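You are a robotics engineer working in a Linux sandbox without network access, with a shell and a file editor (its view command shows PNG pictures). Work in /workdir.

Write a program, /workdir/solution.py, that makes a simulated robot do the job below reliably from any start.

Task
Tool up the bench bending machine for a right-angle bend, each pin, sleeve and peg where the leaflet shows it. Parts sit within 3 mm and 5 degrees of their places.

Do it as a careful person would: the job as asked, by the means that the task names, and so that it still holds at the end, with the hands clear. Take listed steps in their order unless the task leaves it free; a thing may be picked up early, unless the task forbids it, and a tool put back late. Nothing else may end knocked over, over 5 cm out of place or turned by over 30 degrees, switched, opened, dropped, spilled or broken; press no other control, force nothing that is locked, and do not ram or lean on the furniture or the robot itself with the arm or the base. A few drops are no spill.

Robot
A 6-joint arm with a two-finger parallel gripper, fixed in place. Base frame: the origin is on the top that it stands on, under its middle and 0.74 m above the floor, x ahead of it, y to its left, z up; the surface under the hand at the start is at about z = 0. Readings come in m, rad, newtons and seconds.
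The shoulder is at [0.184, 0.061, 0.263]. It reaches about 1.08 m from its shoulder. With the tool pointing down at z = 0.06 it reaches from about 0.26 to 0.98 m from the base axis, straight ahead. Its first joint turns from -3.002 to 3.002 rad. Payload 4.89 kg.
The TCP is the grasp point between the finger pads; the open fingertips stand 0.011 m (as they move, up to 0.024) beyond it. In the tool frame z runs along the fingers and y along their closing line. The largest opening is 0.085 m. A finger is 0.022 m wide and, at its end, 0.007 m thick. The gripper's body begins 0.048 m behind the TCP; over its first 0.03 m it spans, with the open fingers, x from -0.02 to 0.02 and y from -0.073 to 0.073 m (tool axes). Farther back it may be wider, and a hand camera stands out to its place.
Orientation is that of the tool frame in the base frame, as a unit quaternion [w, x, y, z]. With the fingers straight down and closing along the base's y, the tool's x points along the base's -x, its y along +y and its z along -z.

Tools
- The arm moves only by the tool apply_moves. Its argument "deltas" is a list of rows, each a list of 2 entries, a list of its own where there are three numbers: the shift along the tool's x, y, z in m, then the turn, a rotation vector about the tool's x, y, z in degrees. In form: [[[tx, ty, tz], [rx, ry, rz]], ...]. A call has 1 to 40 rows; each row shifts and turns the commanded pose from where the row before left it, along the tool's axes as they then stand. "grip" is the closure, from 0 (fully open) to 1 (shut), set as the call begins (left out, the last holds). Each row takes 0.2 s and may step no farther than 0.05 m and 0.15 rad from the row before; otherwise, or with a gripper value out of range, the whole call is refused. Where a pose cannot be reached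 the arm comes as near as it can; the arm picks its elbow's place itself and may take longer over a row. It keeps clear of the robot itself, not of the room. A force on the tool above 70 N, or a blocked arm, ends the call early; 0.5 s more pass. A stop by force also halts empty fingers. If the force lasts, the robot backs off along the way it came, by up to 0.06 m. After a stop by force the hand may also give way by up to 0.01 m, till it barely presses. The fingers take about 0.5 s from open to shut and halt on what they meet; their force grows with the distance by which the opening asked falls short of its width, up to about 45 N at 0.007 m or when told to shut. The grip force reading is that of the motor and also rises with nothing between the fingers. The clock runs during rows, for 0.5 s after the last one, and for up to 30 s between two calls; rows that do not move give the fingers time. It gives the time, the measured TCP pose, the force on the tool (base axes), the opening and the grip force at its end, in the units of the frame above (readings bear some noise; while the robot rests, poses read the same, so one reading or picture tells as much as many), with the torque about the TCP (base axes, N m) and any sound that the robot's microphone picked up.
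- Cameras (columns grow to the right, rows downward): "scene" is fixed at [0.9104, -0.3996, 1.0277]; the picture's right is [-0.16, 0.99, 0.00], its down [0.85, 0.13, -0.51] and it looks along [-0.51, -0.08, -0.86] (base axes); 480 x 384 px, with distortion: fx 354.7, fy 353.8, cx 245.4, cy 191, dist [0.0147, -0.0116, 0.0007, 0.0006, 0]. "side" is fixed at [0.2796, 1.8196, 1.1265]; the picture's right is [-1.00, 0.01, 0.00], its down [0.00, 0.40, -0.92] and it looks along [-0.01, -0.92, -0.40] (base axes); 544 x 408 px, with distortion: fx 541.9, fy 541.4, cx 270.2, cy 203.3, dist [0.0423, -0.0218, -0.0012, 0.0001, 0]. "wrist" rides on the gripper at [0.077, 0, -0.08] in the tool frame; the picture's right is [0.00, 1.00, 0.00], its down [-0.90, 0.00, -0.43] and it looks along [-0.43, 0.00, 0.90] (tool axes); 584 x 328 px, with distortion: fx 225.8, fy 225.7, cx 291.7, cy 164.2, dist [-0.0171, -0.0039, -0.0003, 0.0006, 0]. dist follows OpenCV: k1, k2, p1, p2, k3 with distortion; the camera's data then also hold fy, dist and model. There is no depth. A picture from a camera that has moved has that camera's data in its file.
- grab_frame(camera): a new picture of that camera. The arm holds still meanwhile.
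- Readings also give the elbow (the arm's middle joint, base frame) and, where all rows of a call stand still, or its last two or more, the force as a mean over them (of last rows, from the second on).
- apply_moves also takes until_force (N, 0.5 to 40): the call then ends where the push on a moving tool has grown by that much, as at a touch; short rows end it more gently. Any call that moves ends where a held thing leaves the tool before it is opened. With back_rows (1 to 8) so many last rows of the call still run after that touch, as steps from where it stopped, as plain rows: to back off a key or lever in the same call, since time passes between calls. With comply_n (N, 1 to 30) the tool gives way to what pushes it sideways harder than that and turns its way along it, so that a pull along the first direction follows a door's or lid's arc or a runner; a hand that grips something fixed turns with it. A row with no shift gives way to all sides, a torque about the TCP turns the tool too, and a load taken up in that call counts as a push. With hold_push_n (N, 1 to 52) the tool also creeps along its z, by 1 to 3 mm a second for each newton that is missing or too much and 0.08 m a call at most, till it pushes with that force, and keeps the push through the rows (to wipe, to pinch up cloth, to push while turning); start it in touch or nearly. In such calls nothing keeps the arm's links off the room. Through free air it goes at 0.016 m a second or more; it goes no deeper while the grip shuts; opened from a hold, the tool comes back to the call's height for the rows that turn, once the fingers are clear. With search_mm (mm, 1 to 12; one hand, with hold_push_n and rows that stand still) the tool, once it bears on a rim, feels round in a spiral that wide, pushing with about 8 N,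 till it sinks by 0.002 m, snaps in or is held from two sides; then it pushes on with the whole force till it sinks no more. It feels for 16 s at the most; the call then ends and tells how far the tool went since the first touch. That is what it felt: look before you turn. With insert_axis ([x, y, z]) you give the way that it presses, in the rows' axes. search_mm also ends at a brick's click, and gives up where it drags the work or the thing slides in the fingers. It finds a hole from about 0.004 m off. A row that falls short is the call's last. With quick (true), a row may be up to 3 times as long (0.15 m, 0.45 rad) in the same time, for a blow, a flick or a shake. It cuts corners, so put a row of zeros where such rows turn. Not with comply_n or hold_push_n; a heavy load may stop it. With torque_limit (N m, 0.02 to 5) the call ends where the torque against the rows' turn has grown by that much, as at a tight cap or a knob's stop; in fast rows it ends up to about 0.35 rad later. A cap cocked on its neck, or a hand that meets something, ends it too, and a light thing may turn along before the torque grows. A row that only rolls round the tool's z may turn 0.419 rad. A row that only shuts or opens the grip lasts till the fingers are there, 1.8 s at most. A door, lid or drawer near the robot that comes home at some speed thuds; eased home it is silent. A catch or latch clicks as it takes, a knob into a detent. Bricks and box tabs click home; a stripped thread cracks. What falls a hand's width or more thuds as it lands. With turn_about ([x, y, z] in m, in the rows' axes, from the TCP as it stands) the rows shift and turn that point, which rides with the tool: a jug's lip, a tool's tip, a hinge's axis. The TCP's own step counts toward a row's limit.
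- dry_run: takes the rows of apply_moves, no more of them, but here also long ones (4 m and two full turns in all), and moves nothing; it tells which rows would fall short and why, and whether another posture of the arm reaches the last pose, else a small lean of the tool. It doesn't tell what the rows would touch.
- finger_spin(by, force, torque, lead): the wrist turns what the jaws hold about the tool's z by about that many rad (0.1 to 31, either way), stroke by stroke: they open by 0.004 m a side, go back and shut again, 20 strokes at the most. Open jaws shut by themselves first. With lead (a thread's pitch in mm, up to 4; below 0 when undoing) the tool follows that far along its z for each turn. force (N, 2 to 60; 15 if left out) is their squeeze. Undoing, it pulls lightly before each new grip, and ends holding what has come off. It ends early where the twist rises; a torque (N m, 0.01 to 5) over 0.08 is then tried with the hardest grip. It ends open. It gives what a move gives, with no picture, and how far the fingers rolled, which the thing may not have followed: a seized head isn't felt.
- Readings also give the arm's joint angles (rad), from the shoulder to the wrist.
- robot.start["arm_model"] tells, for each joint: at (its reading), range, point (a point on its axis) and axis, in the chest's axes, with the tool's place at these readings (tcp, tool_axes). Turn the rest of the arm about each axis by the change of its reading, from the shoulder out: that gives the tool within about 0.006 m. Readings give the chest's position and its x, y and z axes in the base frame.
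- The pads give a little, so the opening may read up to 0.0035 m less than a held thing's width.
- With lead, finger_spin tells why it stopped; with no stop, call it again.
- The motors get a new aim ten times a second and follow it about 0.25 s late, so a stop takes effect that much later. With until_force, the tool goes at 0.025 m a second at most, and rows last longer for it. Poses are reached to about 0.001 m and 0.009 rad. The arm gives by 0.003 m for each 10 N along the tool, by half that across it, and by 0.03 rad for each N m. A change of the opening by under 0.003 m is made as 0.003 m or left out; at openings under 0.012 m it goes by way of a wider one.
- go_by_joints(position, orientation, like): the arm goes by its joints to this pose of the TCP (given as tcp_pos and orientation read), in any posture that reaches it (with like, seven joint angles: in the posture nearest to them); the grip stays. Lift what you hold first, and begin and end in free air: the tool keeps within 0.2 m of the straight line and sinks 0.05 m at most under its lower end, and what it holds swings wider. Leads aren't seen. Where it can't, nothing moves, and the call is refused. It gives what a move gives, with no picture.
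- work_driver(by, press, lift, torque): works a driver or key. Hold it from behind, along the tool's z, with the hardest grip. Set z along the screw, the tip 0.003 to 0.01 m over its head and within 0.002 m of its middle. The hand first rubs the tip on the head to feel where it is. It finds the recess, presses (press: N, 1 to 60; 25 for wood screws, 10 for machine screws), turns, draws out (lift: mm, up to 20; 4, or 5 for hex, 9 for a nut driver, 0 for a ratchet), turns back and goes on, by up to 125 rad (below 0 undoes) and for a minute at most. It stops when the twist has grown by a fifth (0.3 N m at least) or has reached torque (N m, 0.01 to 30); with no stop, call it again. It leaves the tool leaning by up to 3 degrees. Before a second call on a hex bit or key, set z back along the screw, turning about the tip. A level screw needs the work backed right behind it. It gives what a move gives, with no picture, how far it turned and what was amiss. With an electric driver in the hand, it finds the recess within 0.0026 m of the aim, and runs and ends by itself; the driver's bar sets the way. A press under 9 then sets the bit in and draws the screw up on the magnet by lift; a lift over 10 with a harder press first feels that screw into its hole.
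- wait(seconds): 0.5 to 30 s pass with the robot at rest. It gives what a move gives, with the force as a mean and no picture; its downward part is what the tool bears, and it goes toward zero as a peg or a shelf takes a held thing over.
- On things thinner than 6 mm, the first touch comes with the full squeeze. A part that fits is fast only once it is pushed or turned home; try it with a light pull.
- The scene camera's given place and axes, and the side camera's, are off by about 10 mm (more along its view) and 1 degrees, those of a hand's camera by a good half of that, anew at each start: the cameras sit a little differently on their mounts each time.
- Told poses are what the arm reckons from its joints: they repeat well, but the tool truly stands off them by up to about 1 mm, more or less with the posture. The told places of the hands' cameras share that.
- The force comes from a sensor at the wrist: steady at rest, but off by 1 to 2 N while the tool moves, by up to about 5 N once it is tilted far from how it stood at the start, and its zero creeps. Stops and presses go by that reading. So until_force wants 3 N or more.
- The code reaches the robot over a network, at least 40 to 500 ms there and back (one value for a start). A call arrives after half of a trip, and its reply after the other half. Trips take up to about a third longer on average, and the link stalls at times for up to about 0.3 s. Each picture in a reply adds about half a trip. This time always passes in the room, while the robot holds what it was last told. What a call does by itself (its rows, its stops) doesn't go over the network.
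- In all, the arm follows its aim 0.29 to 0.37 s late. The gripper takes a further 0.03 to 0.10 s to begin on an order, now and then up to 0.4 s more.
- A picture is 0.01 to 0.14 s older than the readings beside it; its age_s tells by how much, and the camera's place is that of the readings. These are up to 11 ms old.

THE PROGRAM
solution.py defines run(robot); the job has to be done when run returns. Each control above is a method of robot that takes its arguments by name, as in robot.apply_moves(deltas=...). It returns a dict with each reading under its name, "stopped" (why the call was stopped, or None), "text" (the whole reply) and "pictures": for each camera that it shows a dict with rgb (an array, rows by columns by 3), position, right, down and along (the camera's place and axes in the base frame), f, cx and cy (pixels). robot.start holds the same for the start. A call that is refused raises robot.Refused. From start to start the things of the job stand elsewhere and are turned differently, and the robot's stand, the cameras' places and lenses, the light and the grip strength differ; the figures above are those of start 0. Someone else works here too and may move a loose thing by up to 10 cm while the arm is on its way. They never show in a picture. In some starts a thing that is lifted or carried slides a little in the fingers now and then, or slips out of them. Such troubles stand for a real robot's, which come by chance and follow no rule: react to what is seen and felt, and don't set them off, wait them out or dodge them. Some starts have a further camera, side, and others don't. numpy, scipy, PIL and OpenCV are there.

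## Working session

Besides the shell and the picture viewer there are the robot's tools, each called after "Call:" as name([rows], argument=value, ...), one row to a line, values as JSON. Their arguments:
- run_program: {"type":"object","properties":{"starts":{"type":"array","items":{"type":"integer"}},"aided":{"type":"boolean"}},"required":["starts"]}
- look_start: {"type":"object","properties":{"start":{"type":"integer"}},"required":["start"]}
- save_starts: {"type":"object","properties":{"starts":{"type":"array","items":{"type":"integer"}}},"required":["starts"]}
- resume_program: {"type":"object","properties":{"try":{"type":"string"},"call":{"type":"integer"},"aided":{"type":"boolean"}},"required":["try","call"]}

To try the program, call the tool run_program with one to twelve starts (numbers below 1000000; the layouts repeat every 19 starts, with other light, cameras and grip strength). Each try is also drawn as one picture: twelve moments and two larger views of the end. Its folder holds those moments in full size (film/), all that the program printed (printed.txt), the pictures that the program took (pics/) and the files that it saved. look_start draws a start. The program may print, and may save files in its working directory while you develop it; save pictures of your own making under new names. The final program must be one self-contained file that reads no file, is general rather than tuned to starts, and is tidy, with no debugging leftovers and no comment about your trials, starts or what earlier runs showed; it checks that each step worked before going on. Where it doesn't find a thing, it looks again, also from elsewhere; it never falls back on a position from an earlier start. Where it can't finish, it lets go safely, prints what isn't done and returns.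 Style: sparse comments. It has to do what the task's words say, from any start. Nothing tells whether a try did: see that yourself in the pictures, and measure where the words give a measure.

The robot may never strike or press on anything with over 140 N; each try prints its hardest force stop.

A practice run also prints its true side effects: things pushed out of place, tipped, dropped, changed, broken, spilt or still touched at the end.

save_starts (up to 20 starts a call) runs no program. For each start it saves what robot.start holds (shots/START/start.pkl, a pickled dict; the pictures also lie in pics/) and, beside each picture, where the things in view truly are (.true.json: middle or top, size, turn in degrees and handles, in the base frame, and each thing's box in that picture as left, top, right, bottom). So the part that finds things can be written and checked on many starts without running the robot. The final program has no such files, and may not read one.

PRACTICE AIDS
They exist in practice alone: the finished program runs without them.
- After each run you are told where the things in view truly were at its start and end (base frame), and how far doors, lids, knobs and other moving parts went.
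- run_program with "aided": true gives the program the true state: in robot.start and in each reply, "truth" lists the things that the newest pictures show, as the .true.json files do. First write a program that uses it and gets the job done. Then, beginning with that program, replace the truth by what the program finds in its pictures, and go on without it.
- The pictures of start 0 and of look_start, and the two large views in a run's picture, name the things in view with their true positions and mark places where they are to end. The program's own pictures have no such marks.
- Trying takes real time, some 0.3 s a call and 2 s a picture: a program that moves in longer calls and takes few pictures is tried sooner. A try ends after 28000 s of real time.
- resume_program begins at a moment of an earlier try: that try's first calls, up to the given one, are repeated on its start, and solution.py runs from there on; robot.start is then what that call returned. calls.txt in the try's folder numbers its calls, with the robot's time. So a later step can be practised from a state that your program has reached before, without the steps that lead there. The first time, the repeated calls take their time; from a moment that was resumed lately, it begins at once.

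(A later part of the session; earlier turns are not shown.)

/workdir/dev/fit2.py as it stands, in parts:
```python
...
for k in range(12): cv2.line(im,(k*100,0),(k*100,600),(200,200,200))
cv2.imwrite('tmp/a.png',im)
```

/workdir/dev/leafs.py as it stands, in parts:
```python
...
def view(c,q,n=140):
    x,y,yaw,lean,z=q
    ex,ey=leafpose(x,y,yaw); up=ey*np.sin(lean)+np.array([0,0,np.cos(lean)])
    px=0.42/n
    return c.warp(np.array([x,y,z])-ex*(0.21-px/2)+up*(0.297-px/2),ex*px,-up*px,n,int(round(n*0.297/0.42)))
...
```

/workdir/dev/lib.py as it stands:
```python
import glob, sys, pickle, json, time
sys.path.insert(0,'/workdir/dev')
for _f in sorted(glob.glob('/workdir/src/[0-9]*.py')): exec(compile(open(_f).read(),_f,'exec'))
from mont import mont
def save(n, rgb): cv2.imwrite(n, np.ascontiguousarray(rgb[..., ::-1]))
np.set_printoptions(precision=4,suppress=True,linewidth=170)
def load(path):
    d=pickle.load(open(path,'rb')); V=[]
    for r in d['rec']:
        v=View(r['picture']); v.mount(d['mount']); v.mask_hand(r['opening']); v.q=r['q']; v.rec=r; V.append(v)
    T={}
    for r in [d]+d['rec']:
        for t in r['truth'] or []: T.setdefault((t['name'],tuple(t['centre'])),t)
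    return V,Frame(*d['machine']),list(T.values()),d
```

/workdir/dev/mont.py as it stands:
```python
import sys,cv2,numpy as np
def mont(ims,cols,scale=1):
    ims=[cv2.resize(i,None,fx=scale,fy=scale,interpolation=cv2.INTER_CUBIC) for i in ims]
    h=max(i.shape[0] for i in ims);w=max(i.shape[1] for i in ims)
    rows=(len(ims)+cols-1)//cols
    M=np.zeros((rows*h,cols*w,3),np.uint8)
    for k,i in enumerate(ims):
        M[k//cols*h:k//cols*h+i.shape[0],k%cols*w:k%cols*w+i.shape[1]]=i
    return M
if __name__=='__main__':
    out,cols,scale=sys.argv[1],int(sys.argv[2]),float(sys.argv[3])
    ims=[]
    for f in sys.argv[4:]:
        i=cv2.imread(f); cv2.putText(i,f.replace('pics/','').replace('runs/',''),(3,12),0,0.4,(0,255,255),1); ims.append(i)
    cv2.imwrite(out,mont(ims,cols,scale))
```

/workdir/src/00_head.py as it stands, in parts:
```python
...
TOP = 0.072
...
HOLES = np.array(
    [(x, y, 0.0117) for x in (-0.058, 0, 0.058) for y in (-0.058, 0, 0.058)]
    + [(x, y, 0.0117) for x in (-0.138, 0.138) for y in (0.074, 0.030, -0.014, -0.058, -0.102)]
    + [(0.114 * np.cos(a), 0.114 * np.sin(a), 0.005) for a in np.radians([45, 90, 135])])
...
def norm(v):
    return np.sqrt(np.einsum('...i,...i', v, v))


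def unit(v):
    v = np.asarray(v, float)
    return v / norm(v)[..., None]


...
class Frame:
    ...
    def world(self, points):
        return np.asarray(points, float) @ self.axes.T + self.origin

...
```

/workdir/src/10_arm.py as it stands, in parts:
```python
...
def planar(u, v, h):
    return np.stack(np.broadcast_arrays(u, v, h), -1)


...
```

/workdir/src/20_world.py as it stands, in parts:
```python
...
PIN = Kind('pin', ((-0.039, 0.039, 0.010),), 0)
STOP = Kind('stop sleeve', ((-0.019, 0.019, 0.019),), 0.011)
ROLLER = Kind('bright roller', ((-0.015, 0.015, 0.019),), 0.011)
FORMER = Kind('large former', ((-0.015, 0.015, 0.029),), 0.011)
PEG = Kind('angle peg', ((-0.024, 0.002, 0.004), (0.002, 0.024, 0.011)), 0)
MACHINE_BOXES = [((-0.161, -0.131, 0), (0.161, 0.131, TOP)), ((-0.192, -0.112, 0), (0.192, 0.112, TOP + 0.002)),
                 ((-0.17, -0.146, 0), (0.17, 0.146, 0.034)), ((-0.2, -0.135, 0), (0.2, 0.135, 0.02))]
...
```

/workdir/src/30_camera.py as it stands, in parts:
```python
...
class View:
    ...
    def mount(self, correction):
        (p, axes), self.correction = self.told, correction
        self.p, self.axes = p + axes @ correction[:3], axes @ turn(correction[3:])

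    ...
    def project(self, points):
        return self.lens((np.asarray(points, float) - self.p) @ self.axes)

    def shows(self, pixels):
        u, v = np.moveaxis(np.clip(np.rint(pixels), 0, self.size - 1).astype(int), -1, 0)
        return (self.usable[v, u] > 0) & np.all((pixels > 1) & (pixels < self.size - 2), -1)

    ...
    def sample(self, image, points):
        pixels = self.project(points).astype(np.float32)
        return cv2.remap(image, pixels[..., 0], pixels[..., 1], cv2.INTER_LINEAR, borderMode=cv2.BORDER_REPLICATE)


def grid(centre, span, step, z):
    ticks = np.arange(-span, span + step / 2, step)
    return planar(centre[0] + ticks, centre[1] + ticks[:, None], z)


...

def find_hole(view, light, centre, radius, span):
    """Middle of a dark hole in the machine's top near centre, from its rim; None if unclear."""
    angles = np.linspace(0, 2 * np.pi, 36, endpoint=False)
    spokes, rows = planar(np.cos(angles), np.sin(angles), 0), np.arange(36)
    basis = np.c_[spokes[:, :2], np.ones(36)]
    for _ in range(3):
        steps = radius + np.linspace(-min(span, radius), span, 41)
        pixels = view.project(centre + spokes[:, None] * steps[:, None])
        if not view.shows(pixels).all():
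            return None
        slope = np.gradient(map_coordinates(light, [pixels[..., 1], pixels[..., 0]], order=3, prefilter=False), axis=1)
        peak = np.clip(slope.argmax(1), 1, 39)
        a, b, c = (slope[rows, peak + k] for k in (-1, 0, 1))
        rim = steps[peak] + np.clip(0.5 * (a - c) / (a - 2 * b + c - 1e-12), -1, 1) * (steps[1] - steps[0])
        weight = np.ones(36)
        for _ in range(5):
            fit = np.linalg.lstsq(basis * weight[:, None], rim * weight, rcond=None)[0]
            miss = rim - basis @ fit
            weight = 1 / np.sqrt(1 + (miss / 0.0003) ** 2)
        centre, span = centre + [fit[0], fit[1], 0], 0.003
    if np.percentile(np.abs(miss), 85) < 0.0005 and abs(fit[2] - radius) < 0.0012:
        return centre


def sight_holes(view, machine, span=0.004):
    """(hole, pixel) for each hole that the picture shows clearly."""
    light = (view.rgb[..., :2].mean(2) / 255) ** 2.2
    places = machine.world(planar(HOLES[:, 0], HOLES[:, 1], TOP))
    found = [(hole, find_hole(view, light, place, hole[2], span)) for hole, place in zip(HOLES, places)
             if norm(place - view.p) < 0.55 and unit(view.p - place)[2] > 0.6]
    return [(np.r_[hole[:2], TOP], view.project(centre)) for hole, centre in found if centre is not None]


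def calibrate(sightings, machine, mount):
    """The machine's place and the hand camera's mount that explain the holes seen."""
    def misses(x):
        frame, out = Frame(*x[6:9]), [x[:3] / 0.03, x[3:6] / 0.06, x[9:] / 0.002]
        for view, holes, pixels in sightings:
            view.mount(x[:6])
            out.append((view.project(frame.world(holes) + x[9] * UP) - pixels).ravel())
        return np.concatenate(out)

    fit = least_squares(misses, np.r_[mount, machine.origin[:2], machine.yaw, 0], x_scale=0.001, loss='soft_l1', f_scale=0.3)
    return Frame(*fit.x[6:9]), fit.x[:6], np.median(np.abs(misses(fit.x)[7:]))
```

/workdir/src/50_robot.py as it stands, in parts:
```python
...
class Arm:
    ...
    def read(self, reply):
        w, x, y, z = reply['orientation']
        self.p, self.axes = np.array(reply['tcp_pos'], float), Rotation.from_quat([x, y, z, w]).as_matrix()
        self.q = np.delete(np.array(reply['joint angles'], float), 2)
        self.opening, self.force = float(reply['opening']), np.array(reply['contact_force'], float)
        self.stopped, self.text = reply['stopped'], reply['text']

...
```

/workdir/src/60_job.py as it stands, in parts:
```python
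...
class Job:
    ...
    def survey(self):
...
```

Call:
run_program(starts=[10,11,31,13,14,15,16,17,18], aided=true)

```text
start 10: the program ran to its end; ended at 49 s after 21 calls; force stops 0; side effects: none; picture: runs/013_start10/film.png
truly, at the start (base frame, m): hardened pin middle [0.664, 0.126, 0.039], turned 35.0 degrees; large former middle [0.49, 0.107, 0.015], turned -164.0 degrees; hardened pin middle [0.668, 0.05, 0.01], turned 5.0 degrees; bright roller middle [0.243, -0.199, 0.015], turned 118.0 degrees; hardened pin middle [0.738, -0.191, 0.039], turned 49.0 degrees; stop sleeve middle [0.11, -0.23, 0.019], turned -59.0 degrees; angle peg middle [0.708, -0.093, 0.024], turned 82.0 degrees; pin holder middle [0.773, -0.034, 0.014], turned -172.0 degrees
truly, at the end (base frame, m): hardened pin middle [0.664, 0.126, 0.039], turned 35.0 degrees; large former middle [0.49, 0.107, 0.015], turned -164.0 degrees; hardened pin middle [0.668, 0.05, 0.01], turned 5.0 degrees; hardened pin middle [0.738, -0.191, 0.039], turned 49.0 degrees; angle peg middle [0.708, -0.093, 0.024], turned 82.0 degrees; pin holder middle [0.773, -0.034, 0.014], turned -172.0 degrees
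machine 0.89 0.84 0.79 22 [-0.003 -0.001  0.   ]
cpu 2.5
cover [  5  22  33 113  67  26   1]
[0, 0, 0, 0, 0, 14, 1, 1, 0] [-0.0097  0.0006  0.0022 -0.0001 -0.0071  0.0045]
cpu 3.0

start 11: the program ran to its end; ended at 32 s after 17 calls; force stops 0; side effects: none; picture: runs/013_start11/film.png
truly, at the start (base frame, m): hardened pin middle [0.506, -0.512, 0.039], turned -132.0 degrees; large former middle [0.067, -0.323, 0.015], turned -18.0 degrees; hardened pin middle [0.457, -0.629, 0.043], turned 154.0 degrees; bright roller middle [0.408, -0.307, 0.015], turned 158.0 degrees; hardened pin middle [0.574, -0.623, 0.039], turned -45.0 degrees; stop sleeve middle [-0.062, -0.344, 0.019], turned 139.0 degrees; angle peg middle [0.404, -0.7, 0.03], turned 49.0 degrees; pin holder middle [0.468, -0.665, 0.014], turned 154.0 degrees
truly, at the end (base frame, m): hardened pin middle [0.506, -0.512, 0.039], turned -132.0 degrees; large former middle [0.067, -0.323, 0.015], turned -18.0 degrees; hardened pin middle [0.457, -0.629, 0.043], turned 154.0 degrees; bright roller middle [0.408, -0.307, 0.015], turned 158.0 degrees; hardened pin middle [0.574, -0.623, 0.039], turned -45.0 degrees; stop sleeve middle [-0.062, -0.344, 0.019], turned 139.0 degrees; angle peg middle [0.404, -0.7, 0.03], turned 49.0 degrees; leaflet middle [-0.244, -0.451, 0.133], turned 135.0 degrees
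machine 0.79 0.81 0.8 22 [-0.016 -0.007  0.   ]
cpu 2.4
cover [  3  13  67 106  64  15   2]
[13, 1, 14, 0, 7, 11, 5] [ 0.0012 -0.0001 -0.0037  0.0009  0.01   -0.004 ]
cpu 19.7

start 31: the program ran to its end; ended at 38 s after 19 calls; force stops 0; side effects: none; picture: runs/013_start31/film.png
truly, at the start (base frame, m): hardened pin middle [0.146, 0.76, 0.039], turned 148.0 degrees; large former middle [0.275, 0.134, 0.015], turned -14.0 degrees; hardened pin middle [0.171, 0.601, 0.039], turned 74.0 degrees; bright roller middle [0.279, -0.008, 0.015], turned -109.0 degrees; hardened pin middle [0.312, 0.719, 0.039], turned 17.0 degrees; stop sleeve middle [0.22, 0.068, 0.019], turned -178.0 degrees; angle peg middle [0.419, 0.628, 0.011], turned -171.0 degrees
truly, at the end (base frame, m): hardened pin middle [0.146, 0.76, 0.039], turned 148.0 degrees; large former middle [0.275, 0.134, 0.015], turned -14.0 degrees; hardened pin middle [0.171, 0.601, 0.039], turned 74.0 degrees; bright roller middle [0.279, -0.008, 0.015], turned -109.0 degrees; hardened pin middle [0.312, 0.719, 0.039], turned 17.0 degrees; stop sleeve middle [0.22, 0.068, 0.019], turned -178.0 degrees; angle peg middle [0.419, 0.628, 0.011], turned -171.0 degrees
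machine 0.72 0.77 0.73 22 [-0.022  0.008  0.   ]
cpu 2.5
cover [  0  33  48 103  66  21]
[0, 8, 1, 15, 8, 12, 2, 12] [ 0.0047  0.0011  0.0018  0.0039  0.0015 -0.002 ]
cpu 11.7

start 13: the program ran to its end; ended at 51 s after 19 calls; force stops 0; side effects: none; picture: runs/013_start13/film.png
truly, at the start (base frame, m): hardened pin middle [0.458, -0.622, 0.039], turned -123.0 degrees; large former middle [0.178, -0.267, 0.015], turned 160.0 degrees; hardened pin middle [0.404, -0.509, 0.039], turned 87.0 degrees; bright roller middle [0.048, -0.309, 0.015], turned 62.0 degrees; hardened pin middle [0.48, -0.687, 0.039], turned -2.0 degrees; stop sleeve middle [-0.087, -0.412, 0.019], turned -32.0 degrees; angle peg middle [0.275, -0.788, 0.03], turned 147.0 degrees; leaflet middle [-0.299, -0.39, 0.133], turned 128.0 degrees
truly, at the end (base frame, m): hardened pin middle [0.458, -0.622, 0.039], turned -123.0 degrees; large former middle [0.178, -0.267, 0.015], turned 160.0 degrees; hardened pin middle [0.404, -0.509, 0.039], turned 87.0 degrees; bright roller middle [0.048, -0.309, 0.015], turned 62.0 degrees; hardened pin middle [0.48, -0.687, 0.039], turned -2.0 degrees; stop sleeve middle [-0.087, -0.412, 0.019], turned -32.0 degrees; angle peg middle [0.275, -0.788, 0.03], turned 147.0 degrees
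machine 0.81 0.84 0.8 22 [-0.015  0.019  0.   ]
cpu 2.3
cover [ 0 18 73 86 58 20 15]
[13, 13, 0, 1, 3, 9, 0, 2] [-0.0023 -0.0007 -0.0009  0.0053 -0.0033  0.0018]
cpu 11.8

start 14: the program ran to its end; ended at 30 s after 17 calls; force stops 0; side effects: none; picture: runs/013_start14/film.png
truly, at the start (base frame, m): hardened pin middle [0.56, -0.483, 0.039], turned 139.0 degrees; large former middle [0.299, -0.221, 0.015], turned 138.0 degrees; hardened pin middle [0.511, -0.431, 0.039], turned -144.0 degrees; bright roller middle [-0.161, -0.327, 0.015], turned -143.0 degrees; hardened pin middle [0.458, -0.712, 0.043], turned 165.0 degrees; stop sleeve middle [-0.034, -0.36, 0.019], turned -165.0 degrees; angle peg middle [0.324, -0.65, 0.024], turned 165.0 degrees; leaflet middle [-0.253, -0.454, 0.133], turned 145.0 degrees
truly, at the end (base frame, m): hardened pin middle [0.56, -0.483, 0.039], turned 139.0 degrees; large former middle [0.299, -0.221, 0.015], turned 138.0 degrees; hardened pin middle [0.511, -0.431, 0.039], turned -144.0 degrees; bright roller middle [-0.161, -0.327, 0.015], turned -143.0 degrees; hardened pin middle [0.458, -0.712, 0.043], turned 165.0 degrees; stop sleeve middle [-0.034, -0.36, 0.019], turned -165.0 degrees; angle peg middle [0.324, -0.65, 0.024], turned 165.0 degrees; leaflet middle [-0.253, -0.454, 0.133], turned 145.0 degrees
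machine 0.86 0.86 0.84 22 [ 0.004 -0.005  0.   ]
cpu 2.4
cover [ 5 22 51 96 77 16]
[0, 0, 0, 0, 0, 0, 5] [-0.0023 -0.0061  0.0013 -0.018  -0.0045  0.0036]
cpu 19.6

start 15: the program ran to its end; ended at 43 s after 19 calls; force stops 0; side effects: none; picture: runs/013_start15/film.png
truly, at the start (base frame, m): hardened pin middle [0.607, -0.507, 0.039], turned -99.0 degrees; large former middle [0.369, -0.159, 0.015], turned 38.0 degrees; hardened pin middle [0.556, -0.314, 0.039], turned -175.0 degrees; bright roller middle [0.036, -0.409, 0.015], turned 50.0 degrees; hardened pin middle [0.61, -0.588, 0.039], turned -141.0 degrees; stop sleeve middle [0.1, -0.269, 0.019], turned 168.0 degrees; angle peg middle [0.524, -0.621, 0.028], turned 100.0 degrees; leaflet middle [-0.108, -0.507, 0.133], turned 145.0 degrees
truly, at the end (base frame, m): hardened pin middle [0.607, -0.507, 0.039], turned -99.0 degrees; large former middle [0.369, -0.159, 0.015], turned 38.0 degrees; hardened pin middle [0.556, -0.314, 0.039], turned -175.0 degrees; bright roller middle [0.036, -0.409, 0.015], turned 50.0 degrees; hardened pin middle [0.61, -0.588, 0.039], turned -141.0 degrees; stop sleeve middle [0.1, -0.269, 0.019], turned 168.0 degrees; angle peg middle [0.524, -0.621, 0.028], turned 100.0 degrees
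machine 0.85 0.87 0.82 22 [0.02  0.015 0.   ]
cpu 2.5
cover [  2  23  41 102  71  31]
[19, 7, 11, 10, 19, 0, 0, 0] [-0.003  -0.0086 -0.0027  0.0038 -0.003  -0.001 ]
cpu 10.8

start 16: the program ran to its end; ended at 39 s after 19 calls; force stops 0; side effects: none; picture: runs/013_start16/film.png
truly, at the start (base frame, m): hardened pin middle [0.547, -0.606, 0.043], turned -179.0 degrees; large former middle [0.288, -0.125, 0.015], turned 35.0 degrees; hardened pin middle [0.429, -0.352, 0.039], turned -137.0 degrees; bright roller middle [0.041, -0.247, 0.015], turned 159.0 degrees; hardened pin middle [0.587, -0.674, 0.039], turned 113.0 degrees; stop sleeve middle [-0.027, -0.29, 0.019], turned 150.0 degrees; angle peg middle [0.421, -0.587, 0.024], turned 5.0 degrees; leaflet middle [-0.249, -0.416, 0.133], turned 155.0 degrees
truly, at the end (base frame, m): hardened pin middle [0.547, -0.606, 0.043], turned -179.0 degrees; large former middle [0.288, -0.125, 0.015], turned 35.0 degrees; hardened pin middle [0.429, -0.352, 0.039], turned -137.0 degrees; bright roller middle [0.041, -0.247, 0.015], turned 159.0 degrees; hardened pin middle [0.587, -0.674, 0.039], turned 113.0 degrees; stop sleeve middle [-0.027, -0.29, 0.019], turned 150.0 degrees; angle peg middle [0.421, -0.587, 0.024], turned 5.0 degrees; pin holder middle [0.521, -0.634, 0.014], turned -179.0 degrees
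machine 0.76 0.87 0.79 22 [-0.013 -0.035  0.   ]
cpu 2.4
cover [ 6 37 59 93 53 21]
[10, 13, 14, 5, 1, 2, 0, 3] [-0.0029 -0.0018  0.0053 -0.0034  0.0113  0.0025]
cpu 12.0

start 17: the program ran to its end; ended at 39 s after 21 calls; force stops 0; side effects: none; picture: runs/013_start17/film.png
truly, at the start (base frame, m): hardened pin middle [0.508, -0.51, 0.039], turned 111.0 degrees; large former middle [0.027, -0.28, 0.015], turned -169.0 degrees; hardened pin middle [0.449, -0.483, 0.039], turned -73.0 degrees; bright roller middle [-0.119, -0.41, 0.015], turned 124.0 degrees; hardened pin middle [0.484, -0.766, 0.043], turned 142.0 degrees; stop sleeve middle [-0.016, -0.393, 0.019], turned -155.0 degrees; angle peg middle [0.4, -0.707, 0.011], turned -123.0 degrees
truly, at the end (base frame, m): hardened pin middle [0.508, -0.51, 0.039], turned 111.0 degrees; large former middle [0.027, -0.28, 0.015], turned -169.0 degrees; hardened pin middle [0.449, -0.483, 0.039], turned -73.0 degrees; bright roller middle [-0.119, -0.41, 0.015], turned 124.0 degrees; hardened pin middle [0.484, -0.766, 0.043], turned 142.0 degrees; stop sleeve middle [-0.016, -0.393, 0.019], turned -155.0 degrees; angle peg middle [0.4, -0.707, 0.011], turned -123.0 degrees
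machine 0.51 0.87 0.85 22 [-0.017  0.005  0.   ]
cpu 2.4
cover [  6  18  50 108  61  24   3]
[22, 20, 16, 2, 9, 11, 5, 0, 4] [-0.0031 -0.0033  0.0012  0.0069  0.0028 -0.0026]
cpu 3.3

start 18: the program ran to its end; ended at 42 s after 17 calls; force stops 0; side effects: none; picture: runs/013_start18/film.png
truly, at the start (base frame, m): hardened pin middle [0.58, -0.593, 0.039], turned -81.0 degrees; large former middle [0.161, -0.271, 0.015], turned 158.0 degrees; hardened pin middle [0.398, -0.475, 0.039], turned 52.0 degrees; bright roller middle [-0.067, -0.289, 0.015], turned -55.0 degrees; hardened pin middle [0.501, -0.497, 0.039], turned -24.0 degrees; stop sleeve middle [0.024, -0.353, 0.019], turned 93.0 degrees; angle peg middle [0.367, -0.766, 0.011], turned -94.0 degrees
truly, at the end (base frame, m): hardened pin middle [0.58, -0.593, 0.039], turned -81.0 degrees; large former middle [0.161, -0.271, 0.015], turned 158.0 degrees; hardened pin middle [0.398, -0.475, 0.039], turned 52.0 degrees; bright roller middle [-0.067, -0.289, 0.015], turned -55.0 degrees; hardened pin middle [0.501, -0.497, 0.039], turned -24.0 degrees; stop sleeve middle [0.024, -0.353, 0.019], turned 93.0 degrees; angle peg middle [0.367, -0.766, 0.011], turned -94.0 degrees; pin holder middle [0.449, -0.764, 0.014], turned 166.0 degrees
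machine 0.84 0.81 0.74 22 [-0.012  0.007  0.   ]
cpu 2.4
cover [ 3 16 66 86 74 19  7]
[6, 17, 15, 14, 1, 11, 0] [-0.001  -0.0035  0.0059  0.005  -0.003   0.0025]
cpu 20.4
```

```bash
cd /workdir && python3 - <<'E'
s=open('src/30_camera.py').read()
a=s.index('def sight_holes'); b=s.index('def calibrate')
s=s[:a]+'''def sight_holes(view, machine, holes):
    """(place in the machine, pixel) for each of the holes that the picture shows clearly."""
    light = (view.rgb[..., :2].mean(2, dtype=np.float32) / 255) ** 2.2
    local = planar(holes[:, 0], holes[:, 1], TOP)
    places = machine.world(local)
    fair = view.shows(view.project(places)) & (norm(places - view.p) < 0.55) & (unit(view.p - places)[:, 2] > 0.6)
    if fair.sum() < 4:
        return []
    angles = np.linspace(0, 2 * np.pi, 12, endpoint=False)
    rims = planar(np.cos(angles), np.sin(angles), 0) * holes[fair, 2, None, None]
    shifts = grid((0, 0), 0.018, 0.0015, 0).reshape(-1, 1, 3)
    inner, outer = (view.sample(np.sqrt(light), (places[fair, None] + k * rims).reshape(-1, 3) + shifts) for k in (0.7, 1.3))
    shift = shifts[np.argmax((outer - inner).sum(1)), 0]
    found = [(at, find_hole(view, light, place + shift, radius))
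             for at, place, radius in zip(local[fair], places[fair], holes[fair, 2])]
    return [(at, view.project(centre)) for at, centre in found if centre is not None]


'''+s[b:]
s=s.replace("def find_hole(view, light, centre, radius, span):","def find_hole(view, light, centre, radius, span=0.004):")
open('src/30_camera.py','w').write(s)
E
cat > dev/recal.py <<'E'
exec(open('/workdir/dev/lib.py').read())
import os
out={}
for f in sorted(glob.glob('runs/01[123]_start*/survey.pkl')):
    V,M,T,d=load(f); mount=d['mount']; S=[]; n=[]
    for v in V:
        v.mount(mount); found=sight_holes(v,M,HOLES); n.append(len(found))
        if len(found)>=4:
            S.append((v,*map(np.array,zip(*found)))); M,mount,miss=calibrate(S,M,mount)
    d['mount']=mount; d['machine']=(*M.origin[:2],M.yaw); s=int(f.split('start')[1].split('/')[0])
    pickle.dump(d,open('tmp/sv%d.pkl'%s,'wb'))
    print(s,n,round(miss,2),(mount*1000).round(1),np.round(d['machine'],4),sorted(set(t['name'][:3] for t in T)))
E
python3 dev/recal.py
```

```text
0 [22, 0, 8, 0, 15, 9, 0, 3] 0.04 [  2.   -1.7 -11.2   5.8   8.9   2.9] [ 0.2591 -0.4039  2.4738] ['ang', 'bri', 'har', 'lar', 'lea', 'pin', 'sto']
12 [22, 0, 0, 0, 5, 13, 0, 9, 0] 0.07 [ 1.7  0.7  0.  -3.   1.2  3.1] [0.3135 0.3662 4.5261] ['ang', 'bri', 'har', 'lar', 'lea', 'pin', 'sto']
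6 [22, 10, 17, 0, 0, 2, 9, 18] 0.04 [-0.6 -0.3 -0.4  7.   0.6 -1.1] [ 0.1007 -0.5073  2.2943] ['ang', 'bri', 'har', 'lar', 'lea', 'pin', 'sto']
1 [22, 10, 14, 0, 7, 7, 0, 16] 0.06 [-6.8  9.   5.   1.  13.2  4.9] [ 0.1305 -0.6182  2.2913] ['ang', 'bri', 'har', 'lar', 'lea', 'pin', 'sto']
19 [22, 14, 9, 14, 8, 0, 0, 0, 0] 0.05 [-3.6  1.  -6.2  2.9  0.5  1.3] [ 0.2587 -0.4049  2.4733] ['ang', 'bri', 'har', 'lar', 'lea', 'pin', 'sto']
2 [22, 8, 7, 0, 9, 11, 9, 19, 0] 0.06 [ 0.5 -2.4  6.7 -3.1  0.3 -2.1] [ 0.3094 -0.5136  2.6133] ['ang', 'bri', 'har', 'lar', 'lea', 'pin', 'sto']
25 [22, 0, 17, 4, 12, 18, 9, 0, 0] 0.06 [-3.2 -4.1  4.  -1.   0.8  1.8] [ 0.0999 -0.5077  2.2939] ['ang', 'bri', 'har', 'lar', 'lea', 'pin', 'sto']
3 [22, 16, 11, 15, 0, 0, 0, 10] 0.08 [  4.3  -0.5  -0.1  -1.3 -11.5  -9.1] [ 0.1766 -0.5434  2.3453] ['ang', 'bri', 'har', 'lar', 'lea', 'pin', 'sto']
4 [22, 10, 0, 0, 11, 10, 10, 10] 0.1 [ 2.8  5.6 -6.9 -6.2  5.   1.2] [ 0.1913 -0.51    2.3559] ['ang', 'bri', 'har', 'lar', 'lea', 'pin', 'sto']
5 [21, 12, 10, 0, 0, 12, 8, 0, 3] 0.05 [-5.7 -4.  -7.3 -2.1  0.5 -4. ] [ 0.1473 -0.5263  2.2084] ['ang', 'bri', 'har', 'lar', 'lea', 'pin', 'sto']
7 [22, 5, 17, 14, 13, 10, 10, 3, 0] 0.07 [  4.5  -1.4  -9.5   4.5  -8.3 -15.5] [ 0.0812 -0.6136  2.1766] ['ang', 'bri', 'har', 'lar', 'lea', 'pin', 'sto']
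8 [22, 11, 0, 9, 19, 17, 12, 0, 6] 0.05 [ 0.2  4.4  0.9  1.9 -0.7 -4.3] [ 0.2832 -0.5188  2.5565] ['ang', 'bri', 'har', 'lar', 'lea', 'pin', 'sto']
9 [22, 8, 16, 11, 5, 0, 6, 20, 16] 0.06 [ 0.3 -7.6 -6.6  3.  -7.4  7.5] [ 0.1835 -0.5057  2.4556] ['ang', 'bri', 'har', 'lar', 'lea', 'pin', 'sto']
10 [22, 0, 7, 9, 18, 14, 17, 0, 0, 0] 0.05 [-8.6  0.8  2.7 -3.7 -8.5  0.9] [ 0.4774 -0.1285  3.2735] ['ang', 'bri', 'har', 'lar', 'lea', 'pin', 'sto']
11 [22, 13, 0, 14, 0, 7, 11, 5] 0.06 [ 1.2 -0.1 -3.7  0.9 10.  -4. ] [ 0.2431 -0.5053  2.4482] ['ang', 'bri', 'har', 'lar', 'lea', 'pin', 'sto']
13 [22, 13, 13, 0, 0, 4, 9, 0, 0] 0.07 [-2.6 -0.  -1.3  6.5 -2.5  1.3] [ 0.1692 -0.5371  2.2356] ['ang', 'bri', 'har', 'lar', 'lea', 'pin', 'sto']
14 [22, 0, 5, 10, 5, 5, 14, 9] 0.08 [ -1.1  -5.5   1.7 -16.4 -12.1  13.6] [ 0.1827 -0.4663  2.5146] ['ang', 'bri', 'har', 'lar', 'lea', 'pin', 'sto']
15 [22, 22, 7, 12, 10, 19, 0, 0, 0] 0.11 [-2.9 -8.7 -2.7  3.8 -3.1 -1. ] [ 0.3157 -0.4592  2.5264] ['ang', 'bri', 'har', 'lar', 'lea', 'pin', 'sto']
16 [22, 10, 14, 14, 5, 0, 0, 0, 4] 0.07 [-2.7 -1.7  5.  -3.3 10.9  2.3] [ 0.2321 -0.4225  2.5677] ['ang', 'bri', 'har', 'lar', 'lea', 'pin', 'sto']
17 [22, 22, 21, 16, 0, 10, 15, 5, 0, 4] 0.09 [-3.1 -3.4  1.2  6.8  2.8 -2.6] [ 0.1948 -0.5281  2.4466] ['ang', 'bri', 'har', 'lar', 'lea', 'pin', 'sto']
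18 [22, 6, 17, 16, 15, 0, 11, 0] 0.05 [-1.  -3.6  5.9  5.  -3.   2.5] [ 0.1877 -0.5396  2.3747] ['ang', 'bri', 'har', 'lar', 'lea', 'pin', 'sto']
31 [22, 5, 12, 0, 15, 9, 13, 0, 12] 0.1 [ 5.   1.1  0.5  3.2  1.2 -1.4] [0.3142 0.3677 4.5271] ['ang', 'bri', 'har', 'lar', 'lea', 'pin', 'sto']
```

```bash
cd /workdir && cat >> dev/lib.py <<'E'
KINDS={'hardened pin':PIN,'stop sleeve':STOP,'bright roller':ROLLER,'large former':FORMER,'angle peg':PEG}
SV=[0,1,2,3,4,5,6,7,8,9,10,11,12,13,14,15,16,17,18,19,25,31]
E
python3 - <<'E'
exec(open('/workdir/dev/lib.py').read())
ims=[]
for s in SV:
    V,M,T,d=load('tmp/sv%d.pkl'%s)
    P=np.array([t['centre'] for t in T if t['name'] in KINDS])
    v=max(V,key=lambda v:(v.shows(v.project(P))/norm(P-v.p)).sum())
    im=v.rgb[:250,40:-40].copy(); cv2.putText(im,str(s),(3,14),0,.5,(255,255,0),1); ims.append(im)
save('tmp/a.png',mont(ims[:20],4,1))
for s in (4,10,12,17,18,11,15):
    V,M,T,d=load('tmp/sv%d.pkl'%s); print(s,[ (t['name'][-3:],t['centre'],t['size'],t['yaw'],t['tilt']) for t in T if t['name']=='angle peg' or t['tilt']>1])
E
```

```text
4 [('peg', [0.306, -0.685, 0.024], [0.022, 0.022, 0.048], -180.0, 180)]
10 [('pin', [0.668, 0.05, 0.01], [0.02, 0.02, 0.078], 5.0, 90), ('peg', [0.708, -0.093, 0.024], [0.022, 0.022, 0.048], 82.0, 180)]
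12 [('peg', [0.418, 0.628, 0.011], [0.022, 0.022, 0.048], -171.0, 90)]
17 [('peg', [0.4, -0.707, 0.011], [0.022, 0.022, 0.048], -123.0, 90)]
18 [('peg', [0.367, -0.766, 0.011], [0.022, 0.022, 0.048], -94.0, 90)]
11 [('peg', [0.404, -0.7, 0.03], [0.022, 0.022, 0.048], 49.0, 3)]
15 [('peg', [0.524, -0.621, 0.028], [0.022, 0.022, 0.048], 100.0, 0)]
```

View /workdir/tmp/a.png

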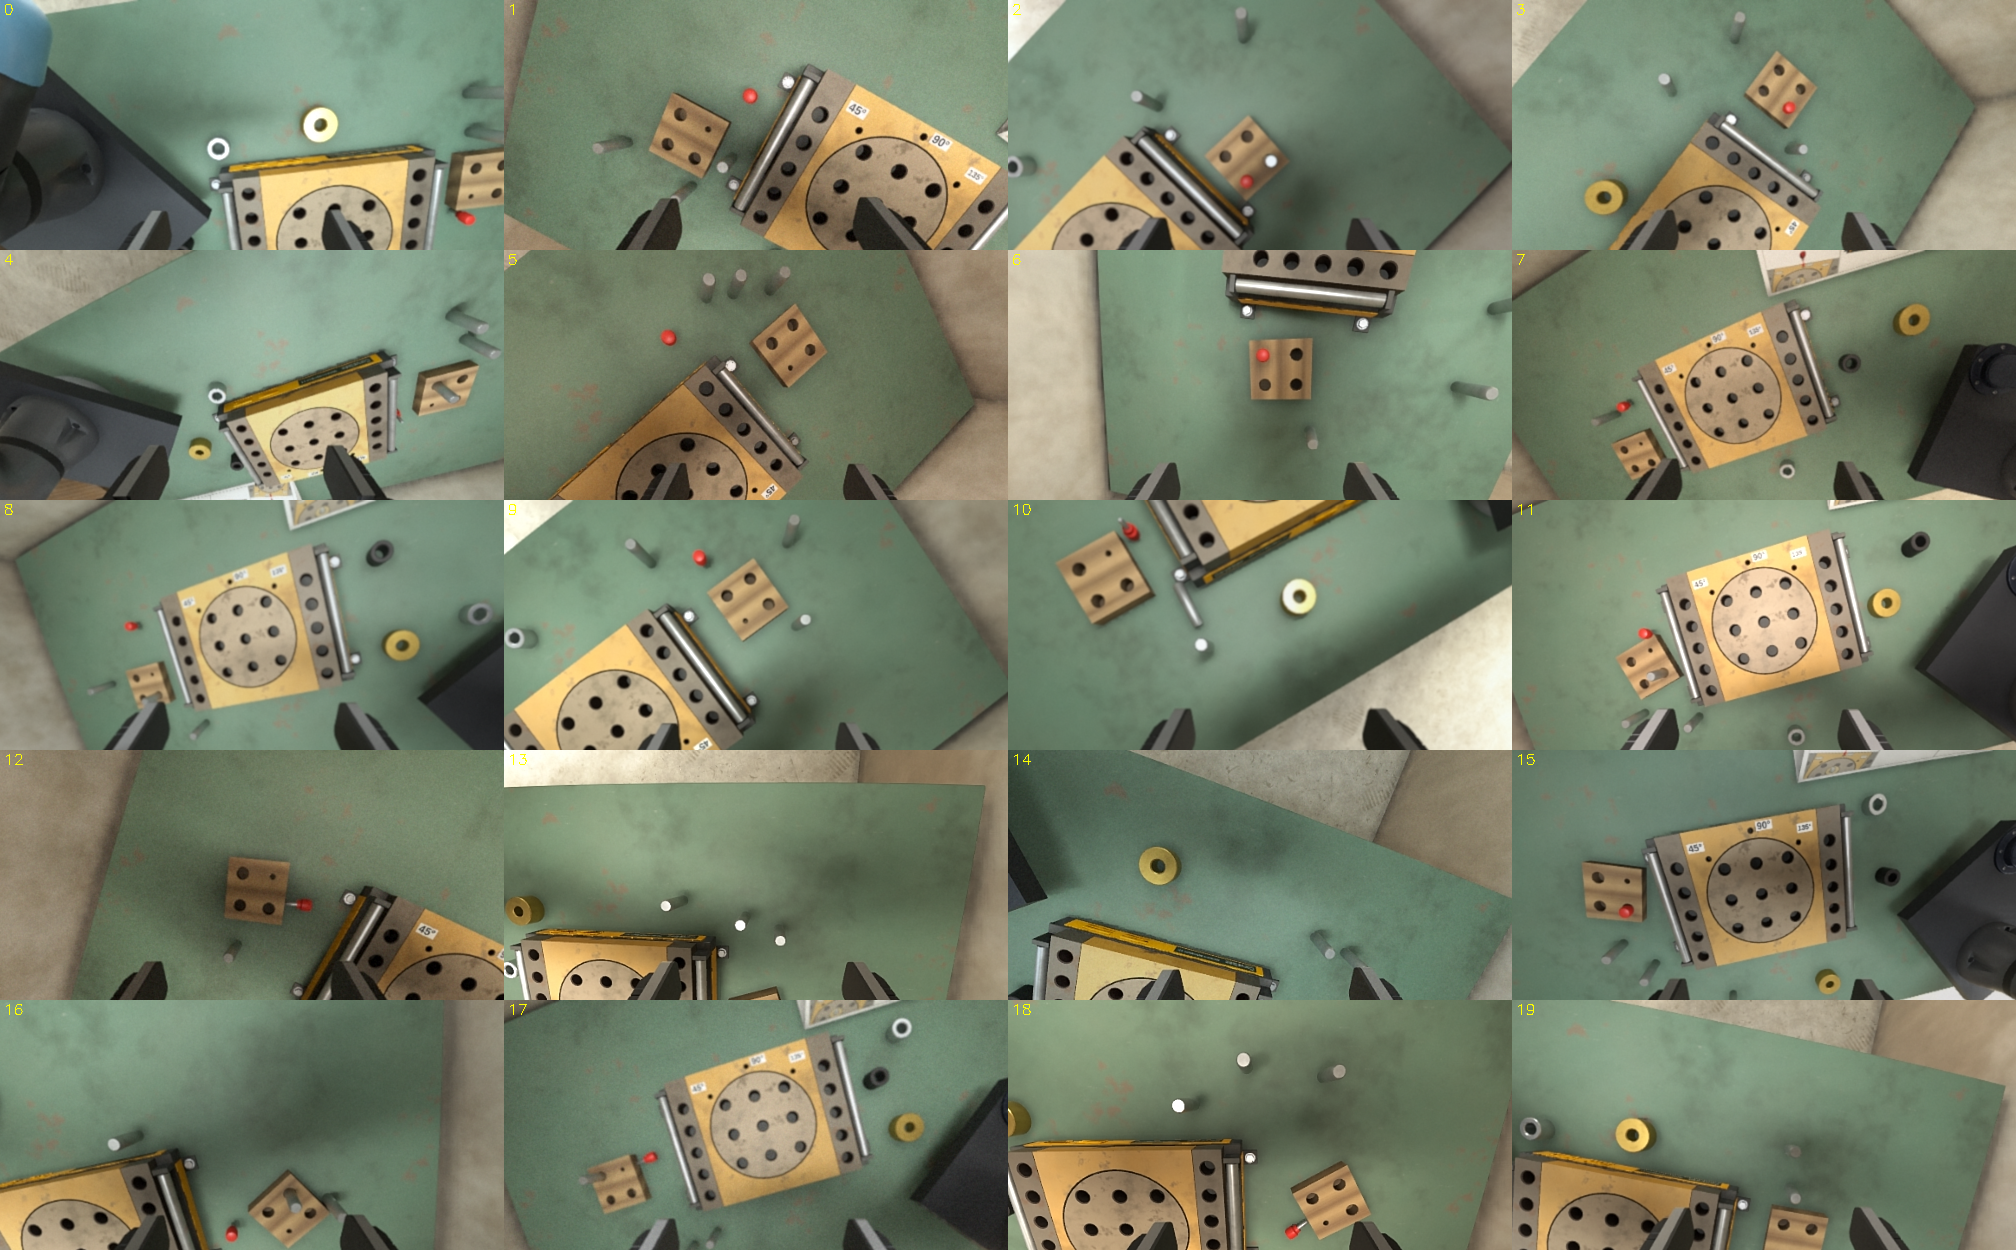

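```bash
cd /workdir && cat >> dev/lib.py <<'E'
def lines(im,v,P,col,sc,off=(0,0)):
    P=np.asarray(P); ok=((P-v.p)@v.axes[:,2])>0.03
    if ok.sum()>1: cv2.polylines(im,[np.int32(((v.project(P[ok])-off+.5)*sc-.5)*16)],False,col,1,cv2.LINE_AA,4)
def boxl(im,v,F,lo,hi,col,sc,off=(0,0)):
    P=np.array([[x,y,z] for x in (lo[0],hi[0]) for y in (lo[1],hi[1]) for z in (lo[2],hi[2])])
    for i in range(8):
        for b in (1,2,4):
            if i&b==0: lines(im,v,F.world(np.linspace(P[i],P[i|b],20)),col,sc,off)
def crop(v,P,half,sc):
    c=v.project(P); o=np.clip(np.int32(c-half),0,v.size-2*np.array(half))
    return cv2.resize(v.rgb[o[1]:o[1]+2*half[1],o[0]:o[0]+2*half[0]],None,fx=sc,fy=sc,interpolation=cv2.INTER_CUBIC),o
E
python3 - <<'E'
exec(open('/workdir/dev/lib.py').read())
A=[]
for s in SV:
    V,M,T,d=load('tmp/sv%d.pkl'%s); A+=[(v,M) for v in V]
ims=[]
for P,n in (((-.17,-.13,.03),(-.7,-.7,0)),((-.17,-.13,.03),(0,-1,0)),((-.17,-.13,.03),(-1,0,0)),((-.17,.13,.03),(-1,0,0)),((-.17,.13,.03),(0,1,0)),((.17,-.13,.03),(0,-1,0))):
    def sc(a):
        v,M=a; W=M.world(P); e=M.local(v.p)-P
        return v.shows(v.project(W+grid((0,0),.04,.04,0))).all()*(unit(e)@n)/norm(e)**.5
    v,M=max(A,key=sc)
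    im,o=crop(v,M.world(P),(55,45),6); im2=im.copy()
    for b,c in zip(MACHINE_BOXES,((0,255,255),(255,0,255),(0,0,255),(255,0,0))): boxl(im,v,M,*b,c,6,o)
    ims.append(im)
save('tmp/a.png',mont(ims,3,1))
E
```

```text
(no output)
```

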